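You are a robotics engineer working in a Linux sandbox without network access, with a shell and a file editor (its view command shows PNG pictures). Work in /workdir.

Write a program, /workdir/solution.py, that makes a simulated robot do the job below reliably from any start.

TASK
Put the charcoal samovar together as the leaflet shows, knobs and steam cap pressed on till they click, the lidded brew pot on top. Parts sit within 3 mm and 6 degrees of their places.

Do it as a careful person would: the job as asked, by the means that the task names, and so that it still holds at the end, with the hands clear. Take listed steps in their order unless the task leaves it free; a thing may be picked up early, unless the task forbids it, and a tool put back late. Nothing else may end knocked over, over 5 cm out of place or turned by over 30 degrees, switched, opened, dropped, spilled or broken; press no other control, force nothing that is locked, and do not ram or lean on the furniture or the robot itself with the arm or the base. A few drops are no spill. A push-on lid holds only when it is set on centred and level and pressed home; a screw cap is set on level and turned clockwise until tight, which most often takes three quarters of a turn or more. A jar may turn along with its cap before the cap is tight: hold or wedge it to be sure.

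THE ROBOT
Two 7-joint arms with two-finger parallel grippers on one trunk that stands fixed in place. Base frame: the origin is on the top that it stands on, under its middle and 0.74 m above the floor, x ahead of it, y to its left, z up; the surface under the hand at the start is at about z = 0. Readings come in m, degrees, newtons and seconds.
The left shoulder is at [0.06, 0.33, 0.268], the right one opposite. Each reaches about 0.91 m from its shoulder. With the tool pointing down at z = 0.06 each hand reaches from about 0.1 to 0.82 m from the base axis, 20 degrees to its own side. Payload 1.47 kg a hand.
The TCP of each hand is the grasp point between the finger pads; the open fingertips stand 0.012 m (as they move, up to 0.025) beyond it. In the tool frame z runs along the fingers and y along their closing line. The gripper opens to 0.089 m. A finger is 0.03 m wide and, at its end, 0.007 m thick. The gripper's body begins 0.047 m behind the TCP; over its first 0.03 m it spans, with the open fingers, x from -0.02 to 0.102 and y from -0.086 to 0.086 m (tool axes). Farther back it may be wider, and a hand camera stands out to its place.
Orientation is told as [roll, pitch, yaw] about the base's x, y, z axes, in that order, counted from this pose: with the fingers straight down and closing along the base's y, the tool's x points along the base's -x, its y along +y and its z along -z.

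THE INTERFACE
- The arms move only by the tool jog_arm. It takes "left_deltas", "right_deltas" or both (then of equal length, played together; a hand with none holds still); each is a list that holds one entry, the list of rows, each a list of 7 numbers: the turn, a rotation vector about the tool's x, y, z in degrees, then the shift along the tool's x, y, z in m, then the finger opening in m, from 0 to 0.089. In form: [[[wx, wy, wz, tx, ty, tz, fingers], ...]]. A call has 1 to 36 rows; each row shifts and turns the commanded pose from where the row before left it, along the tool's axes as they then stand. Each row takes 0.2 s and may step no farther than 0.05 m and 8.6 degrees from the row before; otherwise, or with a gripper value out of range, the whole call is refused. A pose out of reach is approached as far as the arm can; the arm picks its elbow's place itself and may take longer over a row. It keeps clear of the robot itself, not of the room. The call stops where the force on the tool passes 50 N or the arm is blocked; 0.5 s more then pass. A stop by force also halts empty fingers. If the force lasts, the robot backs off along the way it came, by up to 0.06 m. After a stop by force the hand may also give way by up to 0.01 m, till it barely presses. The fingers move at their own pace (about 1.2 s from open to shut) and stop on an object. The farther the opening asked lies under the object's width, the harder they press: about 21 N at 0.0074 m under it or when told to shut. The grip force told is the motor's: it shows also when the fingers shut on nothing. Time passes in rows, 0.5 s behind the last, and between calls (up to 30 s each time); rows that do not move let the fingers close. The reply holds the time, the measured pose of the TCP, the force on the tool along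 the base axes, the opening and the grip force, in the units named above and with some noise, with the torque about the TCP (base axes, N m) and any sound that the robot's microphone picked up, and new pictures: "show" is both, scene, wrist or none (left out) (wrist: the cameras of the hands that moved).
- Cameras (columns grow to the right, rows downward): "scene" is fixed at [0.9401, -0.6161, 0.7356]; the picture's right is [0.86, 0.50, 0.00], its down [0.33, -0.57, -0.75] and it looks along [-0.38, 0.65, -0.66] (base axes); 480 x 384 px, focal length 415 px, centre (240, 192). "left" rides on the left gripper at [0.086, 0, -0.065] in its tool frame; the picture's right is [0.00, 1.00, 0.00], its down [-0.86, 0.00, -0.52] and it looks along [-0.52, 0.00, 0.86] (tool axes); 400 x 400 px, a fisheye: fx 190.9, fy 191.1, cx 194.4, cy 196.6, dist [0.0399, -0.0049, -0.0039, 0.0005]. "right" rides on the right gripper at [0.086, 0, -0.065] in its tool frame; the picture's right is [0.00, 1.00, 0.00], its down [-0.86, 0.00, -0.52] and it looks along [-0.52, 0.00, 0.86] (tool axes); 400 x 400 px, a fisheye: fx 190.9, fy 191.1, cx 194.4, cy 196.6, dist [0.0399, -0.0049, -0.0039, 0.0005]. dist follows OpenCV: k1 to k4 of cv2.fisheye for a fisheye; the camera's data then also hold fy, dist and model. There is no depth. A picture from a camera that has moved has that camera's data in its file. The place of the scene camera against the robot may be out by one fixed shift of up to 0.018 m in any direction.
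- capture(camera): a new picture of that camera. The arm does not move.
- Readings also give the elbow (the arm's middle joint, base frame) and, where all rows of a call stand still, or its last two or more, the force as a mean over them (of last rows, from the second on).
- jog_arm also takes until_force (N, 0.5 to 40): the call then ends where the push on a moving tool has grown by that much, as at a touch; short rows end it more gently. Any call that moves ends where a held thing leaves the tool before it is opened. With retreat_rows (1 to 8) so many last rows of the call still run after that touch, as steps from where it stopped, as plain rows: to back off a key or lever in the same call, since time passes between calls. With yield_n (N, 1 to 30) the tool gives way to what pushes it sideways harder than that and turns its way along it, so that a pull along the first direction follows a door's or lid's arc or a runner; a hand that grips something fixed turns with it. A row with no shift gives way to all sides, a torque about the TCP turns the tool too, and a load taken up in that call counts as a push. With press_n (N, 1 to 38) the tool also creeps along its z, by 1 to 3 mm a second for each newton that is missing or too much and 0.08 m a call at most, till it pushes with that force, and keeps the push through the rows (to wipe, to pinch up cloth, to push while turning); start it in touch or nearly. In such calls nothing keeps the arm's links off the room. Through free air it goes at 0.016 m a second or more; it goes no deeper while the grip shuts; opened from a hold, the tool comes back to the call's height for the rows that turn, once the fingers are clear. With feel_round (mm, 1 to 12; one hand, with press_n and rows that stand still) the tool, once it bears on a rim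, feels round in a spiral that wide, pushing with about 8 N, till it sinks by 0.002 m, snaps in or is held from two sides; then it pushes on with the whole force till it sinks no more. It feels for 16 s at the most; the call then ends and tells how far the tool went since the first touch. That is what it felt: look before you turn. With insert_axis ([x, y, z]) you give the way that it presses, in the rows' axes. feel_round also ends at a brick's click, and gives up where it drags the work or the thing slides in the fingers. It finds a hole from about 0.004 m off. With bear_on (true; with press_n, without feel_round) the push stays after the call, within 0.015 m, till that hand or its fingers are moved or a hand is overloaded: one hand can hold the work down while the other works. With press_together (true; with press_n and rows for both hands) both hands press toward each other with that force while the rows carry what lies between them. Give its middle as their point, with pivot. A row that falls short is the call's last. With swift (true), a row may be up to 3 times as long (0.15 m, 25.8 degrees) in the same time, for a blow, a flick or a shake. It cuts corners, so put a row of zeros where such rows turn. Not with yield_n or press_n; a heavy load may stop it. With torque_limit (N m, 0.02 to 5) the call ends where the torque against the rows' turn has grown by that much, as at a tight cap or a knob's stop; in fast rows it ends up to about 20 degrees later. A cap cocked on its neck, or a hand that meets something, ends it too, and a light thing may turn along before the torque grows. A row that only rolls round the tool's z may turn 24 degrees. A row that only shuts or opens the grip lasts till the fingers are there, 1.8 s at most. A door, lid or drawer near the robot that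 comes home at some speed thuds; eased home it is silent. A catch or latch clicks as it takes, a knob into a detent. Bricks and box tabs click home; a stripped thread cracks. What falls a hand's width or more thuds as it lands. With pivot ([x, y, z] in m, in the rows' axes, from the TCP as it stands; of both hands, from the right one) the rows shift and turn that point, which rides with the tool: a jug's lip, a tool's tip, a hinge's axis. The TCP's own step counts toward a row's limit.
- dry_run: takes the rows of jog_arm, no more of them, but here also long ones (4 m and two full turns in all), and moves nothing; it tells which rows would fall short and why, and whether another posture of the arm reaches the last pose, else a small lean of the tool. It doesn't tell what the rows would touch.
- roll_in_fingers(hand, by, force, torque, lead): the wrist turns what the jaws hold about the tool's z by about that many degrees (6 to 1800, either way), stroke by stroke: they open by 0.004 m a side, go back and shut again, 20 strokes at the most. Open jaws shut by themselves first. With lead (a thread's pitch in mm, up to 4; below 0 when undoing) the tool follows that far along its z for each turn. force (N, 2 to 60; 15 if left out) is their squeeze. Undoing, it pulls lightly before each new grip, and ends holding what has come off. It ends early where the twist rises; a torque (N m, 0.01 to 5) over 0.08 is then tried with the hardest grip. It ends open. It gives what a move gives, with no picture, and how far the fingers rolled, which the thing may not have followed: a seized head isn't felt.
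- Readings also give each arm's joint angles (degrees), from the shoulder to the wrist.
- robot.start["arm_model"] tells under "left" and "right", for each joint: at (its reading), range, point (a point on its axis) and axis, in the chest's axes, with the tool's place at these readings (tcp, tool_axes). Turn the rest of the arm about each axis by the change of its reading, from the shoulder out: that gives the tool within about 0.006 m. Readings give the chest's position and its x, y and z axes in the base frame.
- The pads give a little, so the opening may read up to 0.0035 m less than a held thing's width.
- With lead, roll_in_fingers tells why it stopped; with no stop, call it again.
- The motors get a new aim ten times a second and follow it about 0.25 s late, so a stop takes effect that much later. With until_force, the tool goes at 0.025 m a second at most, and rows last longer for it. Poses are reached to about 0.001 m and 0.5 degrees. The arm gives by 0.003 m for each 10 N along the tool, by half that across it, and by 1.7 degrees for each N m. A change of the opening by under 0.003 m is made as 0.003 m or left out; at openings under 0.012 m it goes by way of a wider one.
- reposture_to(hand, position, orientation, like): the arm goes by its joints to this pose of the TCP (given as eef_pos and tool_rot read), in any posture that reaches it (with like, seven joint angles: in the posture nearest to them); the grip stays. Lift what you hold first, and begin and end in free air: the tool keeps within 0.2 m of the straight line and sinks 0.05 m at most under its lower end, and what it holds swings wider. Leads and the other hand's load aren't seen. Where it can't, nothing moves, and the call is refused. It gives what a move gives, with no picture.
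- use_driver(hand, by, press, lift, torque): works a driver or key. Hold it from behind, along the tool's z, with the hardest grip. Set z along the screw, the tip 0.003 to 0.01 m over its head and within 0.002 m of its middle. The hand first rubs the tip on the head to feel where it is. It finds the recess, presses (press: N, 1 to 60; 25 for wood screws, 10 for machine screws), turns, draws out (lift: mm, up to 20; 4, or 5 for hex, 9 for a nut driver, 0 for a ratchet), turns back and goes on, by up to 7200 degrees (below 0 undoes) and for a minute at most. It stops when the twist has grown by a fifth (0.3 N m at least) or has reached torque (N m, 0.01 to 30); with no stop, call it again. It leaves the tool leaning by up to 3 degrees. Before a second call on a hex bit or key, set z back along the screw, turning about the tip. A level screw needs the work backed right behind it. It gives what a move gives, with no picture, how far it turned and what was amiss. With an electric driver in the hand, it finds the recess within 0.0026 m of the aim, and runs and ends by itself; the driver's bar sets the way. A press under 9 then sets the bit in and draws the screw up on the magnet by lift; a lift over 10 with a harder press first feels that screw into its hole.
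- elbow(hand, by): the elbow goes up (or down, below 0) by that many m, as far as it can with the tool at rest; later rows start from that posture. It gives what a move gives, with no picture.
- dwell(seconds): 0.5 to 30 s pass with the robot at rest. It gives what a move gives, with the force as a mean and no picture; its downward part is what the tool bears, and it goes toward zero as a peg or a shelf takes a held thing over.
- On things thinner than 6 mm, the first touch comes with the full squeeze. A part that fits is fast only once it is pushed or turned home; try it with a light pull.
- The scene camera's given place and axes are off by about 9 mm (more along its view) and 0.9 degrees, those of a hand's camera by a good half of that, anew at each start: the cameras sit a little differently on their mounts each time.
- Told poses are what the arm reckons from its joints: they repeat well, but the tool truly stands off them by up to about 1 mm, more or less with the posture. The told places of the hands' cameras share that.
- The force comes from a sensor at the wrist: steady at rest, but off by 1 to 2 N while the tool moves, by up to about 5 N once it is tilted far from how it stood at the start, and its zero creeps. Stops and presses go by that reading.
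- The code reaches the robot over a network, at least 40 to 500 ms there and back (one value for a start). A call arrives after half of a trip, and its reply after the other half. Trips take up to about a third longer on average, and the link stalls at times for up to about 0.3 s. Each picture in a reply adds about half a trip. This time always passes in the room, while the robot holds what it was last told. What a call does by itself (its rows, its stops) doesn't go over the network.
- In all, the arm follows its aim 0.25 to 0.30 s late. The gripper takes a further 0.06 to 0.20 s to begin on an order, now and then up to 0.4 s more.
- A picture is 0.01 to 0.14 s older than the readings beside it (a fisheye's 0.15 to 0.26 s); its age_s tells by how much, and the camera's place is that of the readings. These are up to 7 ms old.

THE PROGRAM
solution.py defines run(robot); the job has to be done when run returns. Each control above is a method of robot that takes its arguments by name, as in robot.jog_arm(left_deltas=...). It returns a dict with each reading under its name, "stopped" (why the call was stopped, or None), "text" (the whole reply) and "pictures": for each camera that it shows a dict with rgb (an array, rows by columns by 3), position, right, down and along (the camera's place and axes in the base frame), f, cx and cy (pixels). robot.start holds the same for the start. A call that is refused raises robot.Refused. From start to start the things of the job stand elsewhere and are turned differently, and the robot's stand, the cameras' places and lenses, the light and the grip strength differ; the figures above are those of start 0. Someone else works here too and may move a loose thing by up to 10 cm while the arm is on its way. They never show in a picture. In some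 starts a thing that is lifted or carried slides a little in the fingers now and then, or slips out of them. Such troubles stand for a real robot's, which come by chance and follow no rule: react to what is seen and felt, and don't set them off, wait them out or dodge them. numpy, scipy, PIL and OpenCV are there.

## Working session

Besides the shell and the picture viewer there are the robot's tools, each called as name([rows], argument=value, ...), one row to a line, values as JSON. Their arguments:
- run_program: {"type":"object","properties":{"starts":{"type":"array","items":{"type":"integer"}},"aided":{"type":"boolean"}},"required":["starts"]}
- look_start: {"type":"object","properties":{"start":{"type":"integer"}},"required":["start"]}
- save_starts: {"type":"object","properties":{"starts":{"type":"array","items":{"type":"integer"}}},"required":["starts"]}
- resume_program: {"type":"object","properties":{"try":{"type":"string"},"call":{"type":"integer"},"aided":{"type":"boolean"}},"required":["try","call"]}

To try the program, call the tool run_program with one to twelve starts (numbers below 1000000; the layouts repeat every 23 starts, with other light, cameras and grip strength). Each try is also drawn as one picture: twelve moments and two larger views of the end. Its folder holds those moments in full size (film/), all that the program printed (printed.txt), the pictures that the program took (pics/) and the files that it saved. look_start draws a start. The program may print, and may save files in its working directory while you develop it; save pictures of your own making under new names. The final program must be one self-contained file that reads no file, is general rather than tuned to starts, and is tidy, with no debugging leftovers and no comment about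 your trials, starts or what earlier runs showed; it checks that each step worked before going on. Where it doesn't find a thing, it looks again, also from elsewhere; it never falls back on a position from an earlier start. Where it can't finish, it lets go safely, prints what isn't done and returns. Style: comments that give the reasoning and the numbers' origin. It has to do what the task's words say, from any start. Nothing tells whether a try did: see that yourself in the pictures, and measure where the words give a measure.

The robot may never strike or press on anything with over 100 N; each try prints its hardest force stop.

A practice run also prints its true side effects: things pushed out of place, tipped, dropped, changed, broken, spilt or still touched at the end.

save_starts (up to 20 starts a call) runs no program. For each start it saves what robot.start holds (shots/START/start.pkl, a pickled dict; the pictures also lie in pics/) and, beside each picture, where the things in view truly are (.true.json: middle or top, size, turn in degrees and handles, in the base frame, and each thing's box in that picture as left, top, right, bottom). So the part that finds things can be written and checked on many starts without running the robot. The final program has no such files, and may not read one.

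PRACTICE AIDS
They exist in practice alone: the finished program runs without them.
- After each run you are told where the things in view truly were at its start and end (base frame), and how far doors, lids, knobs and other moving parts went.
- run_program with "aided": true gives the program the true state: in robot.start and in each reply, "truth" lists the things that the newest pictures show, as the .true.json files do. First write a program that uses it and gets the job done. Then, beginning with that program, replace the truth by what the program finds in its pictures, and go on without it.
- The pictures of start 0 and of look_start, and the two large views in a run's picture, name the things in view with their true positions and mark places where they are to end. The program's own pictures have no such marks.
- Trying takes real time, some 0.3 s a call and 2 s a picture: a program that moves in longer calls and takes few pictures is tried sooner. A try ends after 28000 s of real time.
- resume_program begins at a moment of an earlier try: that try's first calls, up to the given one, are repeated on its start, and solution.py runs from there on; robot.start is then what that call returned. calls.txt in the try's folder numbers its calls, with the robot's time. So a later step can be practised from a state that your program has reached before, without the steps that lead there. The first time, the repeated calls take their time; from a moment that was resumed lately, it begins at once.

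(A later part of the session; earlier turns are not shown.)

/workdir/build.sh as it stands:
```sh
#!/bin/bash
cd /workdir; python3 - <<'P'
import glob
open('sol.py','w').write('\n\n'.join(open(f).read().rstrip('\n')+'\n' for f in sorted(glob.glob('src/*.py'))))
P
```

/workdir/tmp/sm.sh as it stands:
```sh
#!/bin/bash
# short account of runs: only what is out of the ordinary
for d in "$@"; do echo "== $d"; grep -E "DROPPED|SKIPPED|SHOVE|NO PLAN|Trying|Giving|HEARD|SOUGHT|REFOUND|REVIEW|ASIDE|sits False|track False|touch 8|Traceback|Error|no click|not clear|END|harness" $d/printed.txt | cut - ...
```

run_program(starts=[83,86,89,91])

```text
start 83: the program ran to its end; ended at 1122 s after 541 calls; force stops 0; side effects: none; picture: runs/032_start83/film.png
truly, at the start (base frame, m): charcoal samovar middle [0.521, -0.04, 0.075], turned -54.0 degrees; copper flue middle [0.432, -0.243, 0.07], turned -76.0 degrees; ring lid middle [0.438, 0.214, 0.026], turned -178.0 degrees; tap key middle [0.669, -0.287, 0.037], turned -49.0 degrees; wooden grip middle [0.434, -0.338, 0.019], turned 49.0 degrees; wooden grip middle [0.647, -0.444, 0.019], turned -75.0 degrees; samovar crown middle [0.512, 0.325, 0.027], turned -73.0 degrees; little brew pot middle [0.652, 0.215, 0.036], turned -100.0 degrees; brew pot lid middle [0.674, 0.366, 0.018], turned -130.0 degrees; black lid knob middle [0.516, -0.424, 0.021], turned 180.0 degrees; black lid knob middle [0.618, -0.312, 0.021], turned -68.0 degrees; steam cap middle [0.529, -0.328, 0.019], turned -136.0 degrees; samovar leaflet middle [0.213, -0.047, 0.133], turned 86.0 degrees; polishing board middle [0.55, -0.331, 0.015], turned 88.0 degrees
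truly, at the end (base frame, m): charcoal samovar middle [0.521, -0.04, 0.075], turned -54.0 degrees; ring lid middle [0.543, -0.024, 0.159], turned -54.0 degrees; tap key middle [0.472, -0.075, 0.099], turned 127.0 degrees; wooden grip middle [0.594, -0.096, 0.126], turned 126.0 degrees; wooden grip middle [0.492, 0.047, 0.126], turned -54.0 degrees; samovar crown middle [0.544, -0.024, 0.192], turned -113.0 degrees; little brew pot middle [0.542, -0.023, 0.225], turned -54.0 degrees; brew pot lid middle [0.542, -0.024, 0.257], turned 30.0 degrees; black lid knob middle [0.52, 0.008, 0.167], turned -173.0 degrees; black lid knob middle [0.567, -0.056, 0.167], turned 7.0 degrees; steam cap middle [0.576, -0.001, 0.165], turned 129.0 degrees; gilt-rimmed glass middle [0.338, 0.535, 0.051], turned 90.0 degrees; glass holder middle [0.422, 0.508, 0.038], turned 90.0 degrees; gilt-rimmed glass middle [0.338, 0.655, 0.051], turned 90.0 degrees; glass board middle [0.38, 0.57, 0.005], turned 90.0 degrees; glass holder middle [0.422, 0.628, 0.038], turned 90.0 degrees
865s]   track True [[0.59, 2529.98], [0.61, 293.06]] truth?
[ 437   865s]   sits True [0.4 0.  0.1] deg 0.3 truth?
[ 437   865s] DONE crown cpu 108
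[ 437   865s] -- step 9 brew pot
[ 449   893s] examine brew pot [650.8 213.1  36. ] merit 0.76 truth?
[ 449   893s] plan brew pot seat left cost 0.0 lean 0 0 w 58.0 open 78 70 gcost 0.00
[ 457   913s]   rest share 0.67 moved [ 0.2  0.6 -0.2] [ 0.2 -0.   0.1] truth?
[ 458   915s]   taken w 56.0 grip 27.3 hover truth?
[ 462   922s]   load share 0.66 moved [-0.5  0.1 -0.5] [-0.2 -0.1 -0.1] truth?
[ 462   922s]   track True [[0.59, 1016.06], [0.57, 71.64]] truth?
[ 464   926s]   load share 0.68 moved [-0.   0.1  0.3] [-0.2  0.  -0.2] truth?
[ 464   926s]   track True [[0.6, 964.3], [0.59, 73.2]] truth?
[ 468   933s]     touch 3 short by [ 0.2 -0.1  8.5] F [-1.6  0.2  0.4]
[ 475   944s]   track True [[0.61, 2322.41], [0.62, 247.92]] truth?
[ 475   944s]   sits True [-0.   0.1  0.5] deg 0.3 truth?
[ 475   944s] DONE brew pot cpu 115
[ 475   944s] -- step 10 pot lid
[ 486   972s] examine pot lid [673.4 365.1  18.1] merit 0.76 truth?
[ 486   972s] plan pot lid seat left cost 0.4 lean 24 10 w 13.6 open 34 26 gcost 0.00
[ 494   989s]   rest share 0.64 moved [-0.2  0.4 -0.1] [-0.2  0.1 -0.1] truth?
[ 495   992s]   taken w 14.1 grip 28.1 hover truth?
[ 499  1002s]   load share 0.34 moved [0. 0. 0.] [0. 0. 0.] truth?
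[ 499  1002s]   track True [[0.64, 1446.19], [0.48, 107.8]] truth?
[ 501  1006s]   load share 0.39 moved [0. 0. 0.] [0. 0. 0.] truth?
[ 501  1006s]   track True [[0.62, 1438.55], [0.54, 113.82]] truth?
[ 504  1012s]     touch 3 short by [-0.4 -0.7  7.9] F [-1.8  0.5  0.3]
[ 511  1024s]   track True [[0.56, 2927.19], [0.51, 197.72]] truth?
[ 511  1024s]   sits True [-0.5 -0.7 -0.1] deg 0.6 truth?
[ 511  1024s] DONE pot lid cpu 123
[ 519  1051s]   track True [[0.54, 1594.26], [0.56, 205.72]] truth?
[ 519  1051s]   sits True [-0.3 -0.3  0.3] deg 0.3 truth?
[ 527  1078s]   track True [[0.52, 1649.58], [0.39, 268.39]] truth?
[ 527  1078s]   sits True [ 0.5 -0.4  0.8] deg 0.3 truth?
[ 535  1108s]   track True [[0.56, 1683.46], [0.55, 295.54]] truth?
[ 535  1108s]   sits True [-0.6  0.6 -0.5] deg 3.1 truth?
[ 540  1116s]   track True [[0.55, 2926.94], [0.54, 198.14]] truth?
[ 540  1116s]   sits True [-0.6 -1.1  1. ] deg 1.4 truth?
[ 540  1116s] CHECKED
[ 541  1122s] END {'reposture_to': array([111. , 344. , 375.8]), 'capture': array([124. ,  97.7,   0. ]), 'jog_arm': array([306. , 809.9, 745.9])} pictures 124 cpu 134

start 86: the program ran to its end; ended at 1513 s after 752 calls; force stops 0; side effects: none; picture: runs/032_start86/film.png
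truly, at the start (base frame, m): charcoal samovar middle [0.481, 0.043, 0.075], turned -168.0 degrees; copper flue middle [0.643, -0.027, 0.016], turned 175.0 degrees; ring lid middle [0.46, 0.223, 0.026], turned 5.0 degrees; tap key middle [0.623, -0.213, 0.037], turned 75.0 degrees; wooden grip middle [0.458, -0.227, 0.019], turned 40.0 degrees; wooden grip middle [0.561, -0.267, 0.019], turned 61.0 degrees; samovar crown middle [0.5, 0.438, 0.027], turned -162.0 degrees; little brew pot middle [0.681, 0.272, 0.036], turned -54.0 degrees; brew pot lid middle [0.59, 0.402, 0.023], turned -80.0 degrees; black lid knob middle [0.578, -0.334, 0.021], turned 141.0 degrees; black lid knob middle [0.444, -0.392, 0.01], turned 153.0 degrees; steam cap middle [0.415, -0.144, 0.019], turned 59.0 degrees; samovar leaflet middle [0.208, -0.026, 0.133], turned 102.0 degrees; polishing board middle [0.546, -0.217, 0.015], turned 85.0 degrees; drying board middle [0.55, 0.33, 0.005], turned 90.0 degrees
truly, at the end (base frame, m): charcoal samovar middle [0.481, 0.043, 0.075], turned -168.0 degrees; ring lid middle [0.486, 0.016, 0.159], turned -168.0 degrees; tap key middle [0.469, 0.101, 0.099], turned 12.0 degrees; wooden grip middle [0.401, -0.003, 0.126], turned 12.0 degrees; wooden grip middle [0.573, 0.034, 0.126], turned 11.0 degrees; samovar crown middle [0.487, 0.016, 0.192], turned -64.0 degrees; little brew pot middle [0.488, 0.015, 0.225], turned -169.0 degrees; brew pot lid middle [0.487, 0.016, 0.257], turned -128.0 degrees; black lid knob middle [0.447, 0.008, 0.167], turned 72.0 degrees; black lid knob middle [0.525, 0.024, 0.167], turned 65.0 degrees; steam cap middle [0.494, -0.024, 0.165], turned 122.0 degrees; gilt-rimmed glass middle [0.338, 0.635, 0.051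], turned 90.0 degrees; glass holder middle [0.422, 0.608, 0.038], turned 90.0 degrees; glass board middle [0.38, 0.67, 0.005], turned 90.0 degrees; glass holder middle [0.422, 0.728, 0.038], turned 90.0 degrees
]   track True [[0.59, 2074.41], [0.59, 248.72]] truth?
[ 651  1290s]   sits True [-0.1  0.   0.3] deg 0.6 truth?
[ 651  1290s] DONE crown cpu 152
[ 651  1290s] -- step 9 brew pot
[ 661  1311s] examine brew pot [680.7 272.9  36. ] merit 0.68 truth?
[ 661  1311s] plan brew pot seat left cost 0.0 lean 0 0 w 58.0 open 78 70 gcost 0.00
[ 667  1322s]   rest share 0.71 moved [ 0.  -0.6 -0.1] [ 0.  -0.1  0.4] truth?
[ 668  1323s]   taken w 57.9 grip 26.9 hover truth?
[ 672  1330s]   load share 0.64 moved [ 0.4  1.1 -0.8] [ 0.7 -0.  -0. ] truth?
[ 672  1330s]   track True [[0.52, 1046.55], [0.49, 99.58]] truth?
[ 674  1334s]   load share 0.67 moved [0.3 0.4 0.4] [ 0.1  0.1 -0.6] truth?
[ 674  1334s]   track True [[0.49, 981.87], [0.44, 98.42]] truth?
[ 676  1339s]     touch 3 short by [ 0.3 -0.7  8.5] F [-0.6  0.3  0.9]
[ 683  1348s]   track True [[0.59, 1924.92], [0.61, 208.86]] truth?
[ 683  1348s]   sits True [-0.4  0.9  0.8] deg 1.0 truth?
[ 683  1348s] DONE brew pot cpu 159
[ 683  1348s] -- step 10 pot lid
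[ 694  1374s] examine pot lid [589.  403.2  23. ] merit 0.74 truth?
[ 694  1374s] plan pot lid seat left cost 0.0 lean 0 0 w 13.6 open 34 26 gcost 0.00
[ 703  1387s]   rest share 0.65 moved [-0.1 -0.5  0. ] [0.3 0.  0. ] truth?
[ 704  1389s]   taken w 14.1 grip 27.7 hover truth?
[ 708  1398s]   load share 0.42 moved [-0.   0.  -0.7] [-0.  -0.2 -0. ] truth?
[ 708  1398s]   track True [[0.53, 1297.71], [0.47, 81.76]] truth?
[ 710  1401s]   load share 0.50 moved [0. 0. 0.] [0. 0. 0.] truth?
[ 710  1401s]   track True [[0.55, 1268.58], [0.53, 81.15]] truth?
[ 714  1408s]     touch 3 short by [ 0.2 -0.2  8.6] F [-0.4  0.3  1. ]
[ 721  1418s]   track True [[0.59, 2553.31], [0.61, 208.95]] truth?
[ 721  1418s]   sits True [ 0.1 -0.7  1. ] deg 1.4 truth?
[ 721  1418s] DONE pot lid cpu 166
[ 729  1442s]   track True [[0.44, 932.86], [0.41, 232.31]] truth?
[ 729  1442s]   sits True [ 0.2 -0.5  0.7] deg 0.9 truth?
[ 737  1467s]   track True [[0.47, 1052.21], [0.37, 225.12]] truth?
[ 737  1467s]   sits True [0.  0.1 0.6] deg 0.2 truth?
[ 745  1494s]   track True [[0.49, 1292.16], [0.53, 229.93]] truth?
[ 745  1494s]   sits True [ 0.4  0.8 -1.1] deg 0.7 truth?
[ 751  1506s]   track True [[0.59, 2552.71], [0.6, 210.26]] truth?
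[ 751  1506s]   sits True [-0.1 -0.6  1. ] deg 1.3 truth?
[ 751  1506s] CHECKED
[ 752  1512s] END {'reposture_to': array([161. , 471.4, 514.5]), 'capture': array([171., 117.,   0.]), 'jog_arm': array([ 420. , 1043.6,  998. ])} pictures 171 cpu 177

start 89: the program ran to its end; ended at 1400 s after 656 calls; force stops 0; side effects: none; picture: runs/032_start89/film.png
truly, at the start (base frame, m): charcoal samovar middle [0.52, -0.015, 0.075], turned -84.0 degrees; copper flue middle [0.457, -0.267, 0.07], turned -97.0 degrees; ring lid middle [0.39, 0.259, 0.025], turned 60.0 degrees; tap key middle [0.51, -0.242, 0.037], turned -78.0 degrees; wooden grip middle [0.628, -0.38, 0.019], turned 142.0 degrees; wooden grip middle [0.673, -0.284, 0.019], turned -24.0 degrees; samovar crown middle [0.428, 0.384, 0.027], turned 108.0 degrees; little brew pot middle [0.552, 0.197, 0.036], turned -106.0 degrees; brew pot lid middle [0.646, 0.302, 0.023], turned -114.0 degrees; black lid knob middle [0.507, -0.353, 0.021], turned -42.0 degrees; black lid knob middle [0.371, -0.188, 0.009], turned -76.0 degrees; steam cap middle [0.585, -0.273, 0.019], turned -23.0 degrees; polishing board middle [0.534, -0.261, 0.015], turned 88.0 degrees; samovar leaflet middle [0.191, -0.005, 0.133], turned 90.0 degrees
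truly, at the end (base frame, m): charcoal samovar middle [0.52, -0.014, 0.075], turned -85.0 degrees; ring lid middle [0.548, -0.012, 0.159], turned -85.0 degrees; tap key middle [0.46, -0.02, 0.099], turned 96.0 degrees; wooden grip middle [0.541, 0.076, 0.126], turned -84.0 degrees; wooden grip middle [0.557, -0.1, 0.126], turned -85.0 degrees; samovar crown middle [0.549, -0.012, 0.192], turned 42.0 degrees; little brew pot middle [0.549, -0.011, 0.225], turned -86.0 degrees; brew pot lid middle [0.548, -0.012, 0.257], turned -94.0 degrees; black lid knob middle [0.545, 0.027, 0.167], turned 75.0 degrees; black lid knob middle [0.552, -0.052, 0.167], turned 53.0 degrees; steam cap middle [0.588, -0.009, 0.165], turned -7.0 degrees; glass holder middle [0.422, 0.558, 0.038], turned 90.0 degrees; glass board middle [0.38, 0.62, 0.005], turned 90.0 degrees
]   track True [[0.57, 2238.26], [0.5, 248.42]] truth?
[ 550  1133s]   sits True [-0.   0.4  0.2] deg 0.5 truth?
[ 550  1133s] DONE crown cpu 146
[ 550  1133s] -- step 9 brew pot
[ 562  1168s] examine brew pot [552.6 197.2  36. ] merit 0.72 truth?
[ 562  1168s] plan brew pot seat left cost 0.0 lean 0 0 w 58.0 open 78 70 gcost 0.00
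[ 571  1188s]   rest share 0.75 moved [ 0.2  0.2 -0.1] [-0.1 -0.2  0.6] truth?
[ 572  1189s]   taken w 58.1 grip 24.6 hover truth?
[ 576  1198s]   load share 0.66 moved [ 0.3  0.5 -0.1] [ 0.   0.2 -0.4] truth?
[ 576  1198s]   track True [[0.57, 985.09], [0.46, 65.69]] truth?
[ 578  1201s]   load share 0.65 moved [-0.3 -0.1 -0.5] [-0.2  0.1 -0.3] truth?
[ 578  1201s]   track True [[0.57, 948.31], [0.49, 72.07]] truth?
[ 582  1208s]     touch 3 short by [-0.   0.3  8.7] F [-0.1  1.2  0.6]
[ 589  1221s]   track True [[0.58, 2083.02], [0.44, 214.99]] truth?
[ 589  1221s]   sits True [ 0.4 -0.  -0. ] deg 1.1 truth?
[ 589  1221s] DONE brew pot cpu 155
[ 589  1221s] -- step 10 pot lid
[ 600  1247s] examine pot lid [646.7 302.4  23. ] merit 0.75 truth?
[ 600  1247s] plan pot lid seat left cost 0.0 lean 0 0 w 13.6 open 34 26 gcost 0.00
[ 608  1260s]   rest share 0.58 moved [-0.2 -0.3  0. ] [ 0.2 -0.1  0. ] truth?
[ 609  1262s]   taken w 14.1 grip 24.6 hover truth?
[ 613  1270s]   load share 0.48 moved [0. 0. 0.] [0. 0. 0.] truth?
[ 613  1270s]   track True [[0.53, 1321.2], [0.35, 93.88]] truth?
[ 615  1273s]   load share 0.53 moved [-0.1  0.1 -1. ] [-0.  -0.4 -0. ] truth?
[ 615  1273s]   track True [[0.55, 1338.15], [0.38, 99.87]] truth?
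[ 619  1280s]     touch 3 short by [0.3 0.2 8.5] F [0.  1.2 0.6]
[ 626  1292s]   track True [[0.62, 2760.22], [0.53, 198.73]] truth?
[ 626  1292s]   sits True [-0.2  0.3  0.5] deg 1.1 truth?
[ 626  1292s] DONE pot lid cpu 162
[ 634  1321s]   track True [[0.57, 1148.0], [0.64, 233.26]] truth?
[ 634  1321s]   sits True [0.  0.9 0.3] deg 0.5 truth?
[ 642  1349s]   track True [[0.59, 1587.93], [0.57, 269.57]] truth?
[ 642  1349s]   sits True [-0.2  1.6  0.4] deg 0.7 truth?
[ 650  1380s]   track True [[0.59, 1311.36], [0.57, 255.3]] truth?
[ 650  1380s]   sits True [-0.5  0.5 -0.8] deg 1.4 truth?
[ 655  1393s]   track True [[0.69, 2809.37], [0.59, 181.94]] truth?
[ 655  1393s]   sits True [-0.5 -0.3  0.5] deg 0.3 truth?
[ 655  1393s] CHECKED
[ 656  1400s] END {'reposture_to': array([137. , 420.3, 468.5]), 'capture': array([149. , 107.9,   0. ]), 'jog_arm': array([ 369. , 1009.7,  931.1])} pictures 149 cpu 173

start 91: the program ran to its end; ended at 1182 s after 544 calls; force stops 0; side effects: none; picture: runs/032_start91/film.png
truly, at the start (base frame, m): charcoal samovar middle [0.443, -0.052, 0.075], turned -83.0 degrees; copper flue middle [0.526, -0.368, 0.07], turned -21.0 degrees; ring lid middle [0.386, 0.16, 0.024], turned 5.0 degrees; tap key middle [0.695, -0.219, 0.027], turned 169.0 degrees; wooden grip middle [0.631, -0.409, 0.019], turned -13.0 degrees; wooden grip middle [0.364, -0.322, 0.009], turned -25.0 degrees; samovar crown middle [0.6, 0.239, 0.027], turned -98.0 degrees; little brew pot middle [0.58, 0.152, 0.036], turned 169.0 degrees; brew pot lid middle [0.579, 0.325, 0.023], turned -161.0 degrees; black lid knob middle [0.647, -0.317, 0.021], turned -63.0 degrees; black lid knob middle [0.461, -0.325, 0.021], turned -26.0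 degrees; steam cap middle [0.506, -0.196, 0.019], turned 72.0 degrees; samovar leaflet middle [0.19, -0.035, 0.133], turned 97.0 degrees; drying board middle [0.55, 0.218, 0.005], turned 83.0 degrees; polishing board middle [0.54, -0.315, 0.015], turned 90.0 degrees
truly, at the end (base frame, m): charcoal samovar middle [0.443, -0.052, 0.075], turned -83.0 degrees; ring lid middle [0.47, -0.049, 0.159], turned -82.0 degrees; tap key middle [0.383, -0.059, 0.099], turned -83.0 degrees; wooden grip middle [0.461, 0.038, 0.126], turned -83.0 degrees; wooden grip middle [0.481, -0.136, 0.126], turned 97.0 degrees; samovar crown middle [0.471, -0.049, 0.192], turned -69.0 degrees; little brew pot middle [0.47, -0.048, 0.225], turned -82.0 degrees; brew pot lid middle [0.471, -0.048, 0.257], turned -19.0 degrees; black lid knob middle [0.465, -0.01, 0.167], turned 133.0 degrees; black lid knob middle [0.476, -0.089, 0.167], turned 24.0 degrees; steam cap middle [0.51, -0.044, 0.165], turned 157.0 degrees; gilt-rimmed glass middle [0.338, 0.535, 0.051], turned 90.0 degrees; glass holder middle [0.422, 0.508, 0.038], turned 90.0 degrees; glass board middle [0.38, 0.57, 0.005], turned 90.0 degrees; glass holder middle [0.422, 0.628, 0.038], turned 90.0 degrees
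6   904s]   track True [[0.64, 2184.75], [0.55, 242.54]] truth?
[ 436   904s]   sits True [-0.2 -0.   0.1] deg 0.6 truth?
[ 436   904s] DONE crown cpu 109
[ 436   904s] -- step 9 brew pot
[ 448   939s] examine brew pot [579.5 153.1  36. ] merit 0.78 truth?
[ 448   939s] plan brew pot seat left cost 0.0 lean 0 0 w 58.0 open 78 70 gcost 0.00
[ 456   960s]   rest share 0.73 moved [-0.6 -0.4  0. ] [-0.2 -0.2  0.1] truth?
[ 457   962s]   taken w 58.0 grip 24.6 hover truth?
[ 461   971s]   load share 0.64 moved [ 0.9  0.8 -0.1] [0.3 0.1 0. ] truth?
[ 461   971s]   track True [[0.68, 962.02], [0.61, 70.4]] truth?
[ 463   974s]   load share 0.65 moved [0.5 0.3 0.4] [0.  0.  0.1] truth?
[ 463   974s]   track True [[0.65, 865.83], [0.52, 70.15]] truth?
[ 467   982s]     touch 3 short by [ 0.2 -0.3  7.9] F [ 0.4 -0.4 -0.2]
[ 474   994s]   track True [[0.61, 1983.23], [0.48, 208.74]] truth?
[ 474   994s]   sits True [-0.2 -0.1  0. ] deg 0.3 truth?
[ 474   994s] DONE brew pot cpu 116
[ 474   994s] -- step 10 pot lid
[ 485  1022s] examine pot lid [579.6 325.2  23. ] merit 0.81 truth?
[ 485  1022s] plan pot lid seat left cost 0.0 lean 0 0 w 13.6 open 34 26 gcost 0.00
[ 493  1036s]   rest share 0.70 moved [-0.4 -0.2 -0. ] [ 0.1 -0.1  0. ] truth?
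[ 494  1038s]   taken w 13.6 grip 24.6 hover truth?
[ 498  1049s]   load share 0.31 moved [0.2 0.2 1.8] [-0.1  0.1 -0. ] truth?
[ 498  1049s]   track True [[0.64, 1059.98], [0.61, 57.52]] truth?
[ 501  1053s]   load share 0.45 moved [0. 0. 0.] [0. 0. 0.] truth?
[ 501  1053s]   track True [[0.65, 1057.67], [0.63, 61.06]] truth?
[ 505  1061s]     touch 3 short by [ 0.  -0.3  6. ] F [ 0.2  0.2 -0.1]
[ 512  1074s]   track True [[0.65, 2742.55], [0.47, 186.1]] truth?
[ 512  1074s]   sits True [-0.7  0.4  0.2] deg 0.1 truth?
[ 512  1074s] DONE pot lid cpu 123
[ 521  1103s]   track True [[0.51, 1169.73], [0.46, 219.81]] truth?
[ 521  1103s]   sits True [ 0.1 -0.   1.6] deg 1.6 truth?
[ 529  1131s]   track True [[0.53, 1578.1], [0.51, 258.05]] truth?
[ 529  1131s]   sits True [0.1 0.3 1.1] deg 0.5 truth?
[ 537  1161s]   track True [[0.54, 1556.26], [0.48, 262.29]] truth?
[ 537  1161s]   sits True [-0.7  0.4 -0.8] deg 1.6 truth?
[ 543  1175s]   track True [[0.59, 2737.26], [0.46, 212.61]] truth?
[ 543  1175s]   sits True [-0.6  0.6  0.5] deg 0.8 truth?
[ 543  1175s] CHECKED
[ 544  1182s] END {'reposture_to': array([112. , 346.9, 387.8]), 'capture': array([124. ,  99.1,   0. ]), 'jog_arm': array([308. , 840.7, 794.2])} pictures 124 cpu 134
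```

```bash
cd /workdir; ls runs/032_start83; tmp/sm.sh runs/032_start*; cat > tmp/end.py <<'E'
"""measures a pasted 'truly, at the end' line"""
import sys,re,numpy as np
SEAT={'ring lid':[(0,0,159)],'tap key':[(0,-88,99)],'wooden grip':[(88,0,126),(-88,0,126)],'samovar crown':[(0,0,192)],'little brew pot':[(0,0,225)],'brew pot lid':[(0,0,257)],'black lid knob':[(40,0,167),(-40,0,167)],'steam cap':[(0,40,165)]}
PER={'ring lid':360,'tap key':180,'wooden grip':180,'little brew pot':360}
for line in sys.stdin:
    T=[(n.strip(),np.array(eval(p))*1e3,float(y)) for n,p,y in re.findall(r'([a-z ]+?) middle (\[[^\]]*\]), turned (\S+)',line)]
    if not T: continue
    _,c,y=next(t for t in T if t[0]=='charcoal samovar'); a=np.radians(y); R=np.array([[np.cos(a),-np.sin(a),0],[np.sin(a),np.cos(a),0],[0,0,1]]); o=c*[1,1,0]+R@[0,28.4,0]
    out=[]
    for n,p,yy in T:
        if n in SEAT:
            d=min(np.linalg.norm(R.T@(p-o)-s) for s in SEAT[n]); out.append(f"{n.split()[-1]} {d:.1f}"+(f"/{(yy-y+PER[n]/2)%PER[n]-PER[n]/2:+.0f}°" if n in PER else ''))
    print(line[:3],len(out),'parts:',', '.join(out))
E
./py tmp/end.py <<'E'
83: charcoal samovar middle [0.521, -0.04, 0.075], turned -54.0 degrees; ring lid middle [0.543, -0.024, 0.159], turned -54.0 degrees; tap key middle [0.472, -0.075, 0.099], turned 127.0 degrees; wooden grip middle [0.594, -0.096, 0.126], turned 126.0 degrees; wooden grip middle [0.492, 0.047, 0.126], turned -54.0 degrees; samovar crown middle [0.544, -0.024, 0.192], turned -113.0 degrees; little brew pot middle [0.542, -0.023, 0.225], turned -54.0 degrees; brew pot lid middle [0.542, -0.024, 0.257], turned 30.0 degrees; black lid knob middle [0.52, 0.008, 0.167], turned -173.0 degrees; black lid knob middle [0.567, -0.056, 0.167], turned 7.0 degrees; steam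 cap middle [0.576, -0.001, 0.165], turned 129.0 degrees
86: charcoal samovar middle [0.481, 0.043, 0.075], turned -168.0 degrees; ring lid middle [0.486, 0.016, 0.159], turned -168.0 degrees; tap key middle [0.469, 0.101, 0.099], turned 12.0 degrees; wooden grip middle [0.401, -0.003, 0.126], turned 12.0 degrees; wooden grip middle [0.573, 0.034, 0.126], turned 11.0 degrees; samovar crown middle [0.487, 0.016, 0.192], turned -64.0 degrees; little brew pot middle [0.488, 0.015, 0.225], turned -169.0 degrees; brew pot lid middle [0.487, 0.016, 0.257], turned -128.0 degrees; black lid knob middle [0.447, 0.008, 0.167], turned 72.0 degrees; black lid knob middle [0.525, 0.024, 0.167], turned 65.0 degrees; steam cap middle [0.494, -0.024, 0.165], turned 122.0 degrees
89: charcoal samovar middle [0.52, -0.014, 0.075], turned -85.0 degrees; ring lid middle [0.548, -0.012, 0.159], turned -85.0 degrees; tap key middle [0.46, -0.02, 0.099], turned 96.0 degrees; wooden grip middle [0.541, 0.076, 0.126], turned -84.0 degrees; wooden grip middle [0.557, -0.1, 0.126], turned -85.0 degrees; samovar crown middle [0.549, -0.012, 0.192], turned 42.0 degrees; little brew pot middle [0.549, -0.011, 0.225], turned -86.0 degrees; brew pot lid middle [0.548, -0.012, 0.257], turned -94.0 degrees; black lid knob middle [0.545, 0.027, 0.167], turned 75.0 degrees; black lid knob middle [0.552, -0.052, 0.167], turned 53.0 degrees; steam cap middle [0.588, -0.009, 0.165], turned -7.0 degrees
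91: charcoal samovar middle [0.443, -0.052, 0.075], turned -83.0 degrees; ring lid middle [0.47, -0.049, 0.159], turned -82.0 degrees; tap key middle [0.383, -0.059, 0.099], turned -83.0 degrees; wooden grip middle [0.461, 0.038, 0.126], turned -83.0 degrees; wooden grip middle [0.481, -0.136, 0.126], turned 97.0 degrees; samovar crown middle [0.471, -0.049, 0.192], turned -69.0 degrees; little brew pot middle [0.47, -0.048, 0.225], turned -82.0 degrees; brew pot lid middle [0.471, -0.048, 0.257], turned -19.0 degrees; black lid knob middle [0.465, -0.01, 0.167], turned 133.0 degrees; black lid knob middle [0.476, -0.089, 0.167], turned 24.0 degrees; steam cap middle [0.51, -0.044, 0.165], turned 157.0 degrees
E
```

```text
calls.txt
film
film.png
log.pkl
marks.pkl
pics
printed.txt
solution.py
== runs/032_start83
[ 541  1122s] END {'reposture_to': array([111. , 344. , 375.8]), 'capture': array([124. ,  97.7,   0. ]), 'jog_arm': array([306. , 809.9, 745.9])} pic
snaps 3
== runs/032_start86
[ 157   306s]     touch 8 short by [-0.1 -0.1  7.9] F [-0.4  0.9  1.1]
[ 181   352s] plan flue ASIDE tilt 180 right cost 1.6 lean 40 50 w 32.0 open 52 44 gcost 0.35
[ 267   538s] HEARD thud
Trying again: the ring lid slipped out of the fingers.
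[ 453   917s] plan lid knob ASIDE tilt 14 right cost 1.9 lean 23 45 w 19.6 open 40 32 gcost 0.24
[ 496  1004s] HEARD thud
Trying again: the lid knob slipped out of the fingers.
[ 533  1073s] plan lid knob ASIDE tilt 14 right cost 2.5 lean 42 25 w 19.6 open 40 32 gcost 0.53
[ 544  1103s] HEARD thud
Trying again: the lid knob slipped out of the fingers.
[ 752  1512s] END {'reposture_to': array([161. , 471.4, 514.5]), 'capture': array([171., 117.,   0.]), 'jog_arm': array([ 420. , 1043.6,  998. ])} pic
snaps 3
== runs/032_start89
[ 177   355s]     touch 8 short by [0.5 0.3 6.8] F [0.5 0.2 1.3]
[ 263   515s]   sits False [-0.3  1.   0.1] deg 3.9 truth?
Trying again: the ring lid does not sit right.
[ 270   531s]   sits False [ 0.   1.2 -0.1] deg 3.3 truth?
[ 400   815s] plan lid knob ASIDE tilt 21 left cost 4.0 lean 24 42 w 19.6 open 40 32 gcost 0.24
[ 656  1400s] END {'reposture_to': array([137. , 420.3, 468.5]), 'capture': array([149. , 107.9,   0. ]), 'jog_arm': array([ 369. , 1009.7,  931.1])} 
snaps 3
== runs/032_start91
[  77   172s]     touch 8 short by [0.5 0.3 8.7] F [ 1.7 -1.3  0.4]
[ 118   257s]     touch 8 short by [-0.3  0.6  8.3] F [-1.2  0.3  1.5]
[ 544  1182s] END {'reposture_to': array([112. , 346.9, 387.8]), 'capture': array([124. ,  99.1,   0. ]), 'jog_arm': array([308. , 840.7, 794.2])} pic
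snaps 3
83: 10 parts: lid 1.2/+0°, key 0.8/+1°, grip 2.3/+0°, grip 0.9/+0°, crown 0.7, pot 2.0/+0°, lid 2.1, knob 1.2, knob 0.6, cap 1.3
86: 10 parts: lid 1.2/+0°, key 0.5/+0°, grip 0.2/+0°, grip 0.5/-1°, crown 0.8, pot 1.1/-1°, lid 0.8, knob 1.3, knob 1.1, cap 1.2
89: 10 parts: lid 0.6/+0°, key 1.0/+1°, grip 0.4/+1°, grip 1.3/+0°, crown 0.9, pot 0.9/-1°, lid 0.6, knob 1.3, knob 0.7, cap 1.0
91: 10 parts: lid 1.3/+1°, key 0.9/+0°, grip 1.0/+0°, grip 0.9/+0°, crown 0.5, pot 1.3/+1°, lid 0.6, knob 1.8, knob 0.8, cap 1.0
```

```bash
cd /workdir; ./build.sh; awk 'length>125{print FILENAME":"FNR": "length": "$0}' src/*.py; awk 'length>120' sol.py | wc -l; wc -l sol.py; grep -n "print(" sol.py
```

```text
src/55_scene.py:122: 126:                     self.strains[key] = (np.maximum(1 - margins / 25, 0) ** 2).sum() + 1.5 * max(1 - shoulder / 0.012, 0) ** 2
src/60_plan.py:153: 131:         tilts = [(0, {KEY: 100, CAP: 97, POT: 90}.get(kind, 90 if kind.reversible else 85))] + [(0.5, 120)] * (kind in (KNOB, CAP))
src/60_plan.py:266: 127:         if (space.height(tool, hand) < 0.015 or space.strain(arm, tool) == np.inf or space.room(tool, hand, most=0.015) < 0.015
src/60_plan.py:299: 133:         for aside_by in (0 * Z, 0.03 * inward, 0.06 * back, 0.06 * inward, 0.12 * back, 0.1 * inward, *0.06 * np.array(AROUND[::3])):
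src/60_plan.py:314: 130:         return space.height(tool, hand) > 0.015 and space.room(tool, hand, most=0.02) == 0.02 and space.link_room(chain, q)[0] > 0
src/70_job.py:9: 127:              (KEY, SAMOVAR, (0, -88, 72.5), 18, 2.5), (FLUE, SAMOVAR, (0, 0, 66.4), 15, 3), (LID, SAMOVAR, (0, 0, 143), 43, 3),
src/70_job.py:427: 129:                 scene.loose.append(Thing(part.kind, seat if span(part.middle, seat.p) < 0.015 else part.pose.shifted(-Z * fall)))
24
2193 sol.py
2138:                print(f'The {step.kind.name} was pressed hard, but no click was heard.')
2176:                print(f'Trying again: {trouble}.')
2188:        print(f'Giving up: {trouble}. Not in place:', ', '.join(step.kind.name for step in job.open_steps) or 'nothing')
2193:        print(f'The hands are not clear: {trouble}.')
```

```bash
cd /workdir; awk 'length>120 && length<=125{print FILENAME":"FNR": "length": "$0}' src/*.py
```

```text
src/30_things.py:91: 121:             pieces += [Prism(BRASS, [(88 + s * 3.5, 120), (88 + s * 7.9, 120), (88 + s * 7.9, 135), (88 + s * 3.5, 130)],
src/30_things.py:113: 121: PINS = Kind('pins and vent', [rod(BRASS, 1.5, (40, 0, 14.5), (40, 0, 21)), rod(BRASS, 1.5, (-40, 0, 14.5), (-40, 0, 21)),
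src/40_sight.py:299: 123:             pull = np.column_stack([((view.project(points + 1e-5 * d) - pixels) * across).sum(1) for d in np.eye(3)]) * 1e5
src/45_find.py:57: 121:     pictures is laid flat, and on either side of the robot the rectangle with the clearest four such sides is a board."""
src/45_find.py:76: 121:                 rise = cv2.blur(across, (1, 2 * half[1]) if k == 0 else (2 * half[0], 1), borderType=cv2.BORDER_CONSTANT)
src/45_find.py:217: 123:     part, upright = (fit(let_down(option, ground), views, others, level(0.002, 3), (2, 1.5)) for option in (part, upright))
src/45_find.py:227: 122:     The outline of a small, round part hardly shows a swing, and its reflections feign one; so there is little allowed."""
src/45_find.py:240: 125:         part = fit(slid, [view], others, np.array([0.5 * MM, 0.3 * MM, 2.5 * MM, 0.5, leeway, spin]), axes=axes, pivot=pivot)
src/50_arm.py:81: 123:         # The hand waits leaning outward: out of the way, yet with the arm straight ahead and its shoulder off the leaflet.
src/55_scene.py:128: 121:         The camera and the gripper's body, whose sizes are known less well than the fingers', keep 6 mm off the floor."""
src/60_plan.py:37: 124:             grasps += [Grasp(frame @ tool, width * MM, cost + (side / 15) ** 2 + 0.05 * (depth - past)) for frame in frames]
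src/60_plan.py:216: 122:             options += [(cost + lean + abs(roll) / 40 + abs((spin - bearing(way) + 45) % 90 - 45) / 30 + abs(off) / 0.005,
src/60_plan.py:227: 124:         if space.height(tool, hand) > 0 and own.room(tool, hand, coming) > 0.002 and space.room(tool, hand, shifts) > 0.003:
src/60_plan.py:229: 122:                 if all(space.strain(arm, tool.shifted(shift)) < 2.5 for shift in (0 * Z, coming[-1], stroke, shifts[-1])):
src/60_plan.py:302: 121:             if (q is not None and q[3] > 22 and q[5] > 8 and abs(q[6]) < 172 and (low is None or abs(q[6] - low[6]) < 90)
src/70_job.py:92: 121:             if min(support(samovar, [view], [])[0] for view in near) > SEEN and self.bears_out(samovar, near, []) > 0.45:
src/70_job.py:279: 123:         for hop in [0 * X] + [ring * step.play * heading(yaw + 30 * ring) for ring in (1, 2) for yaw in range(0, 360, 60)]:
```

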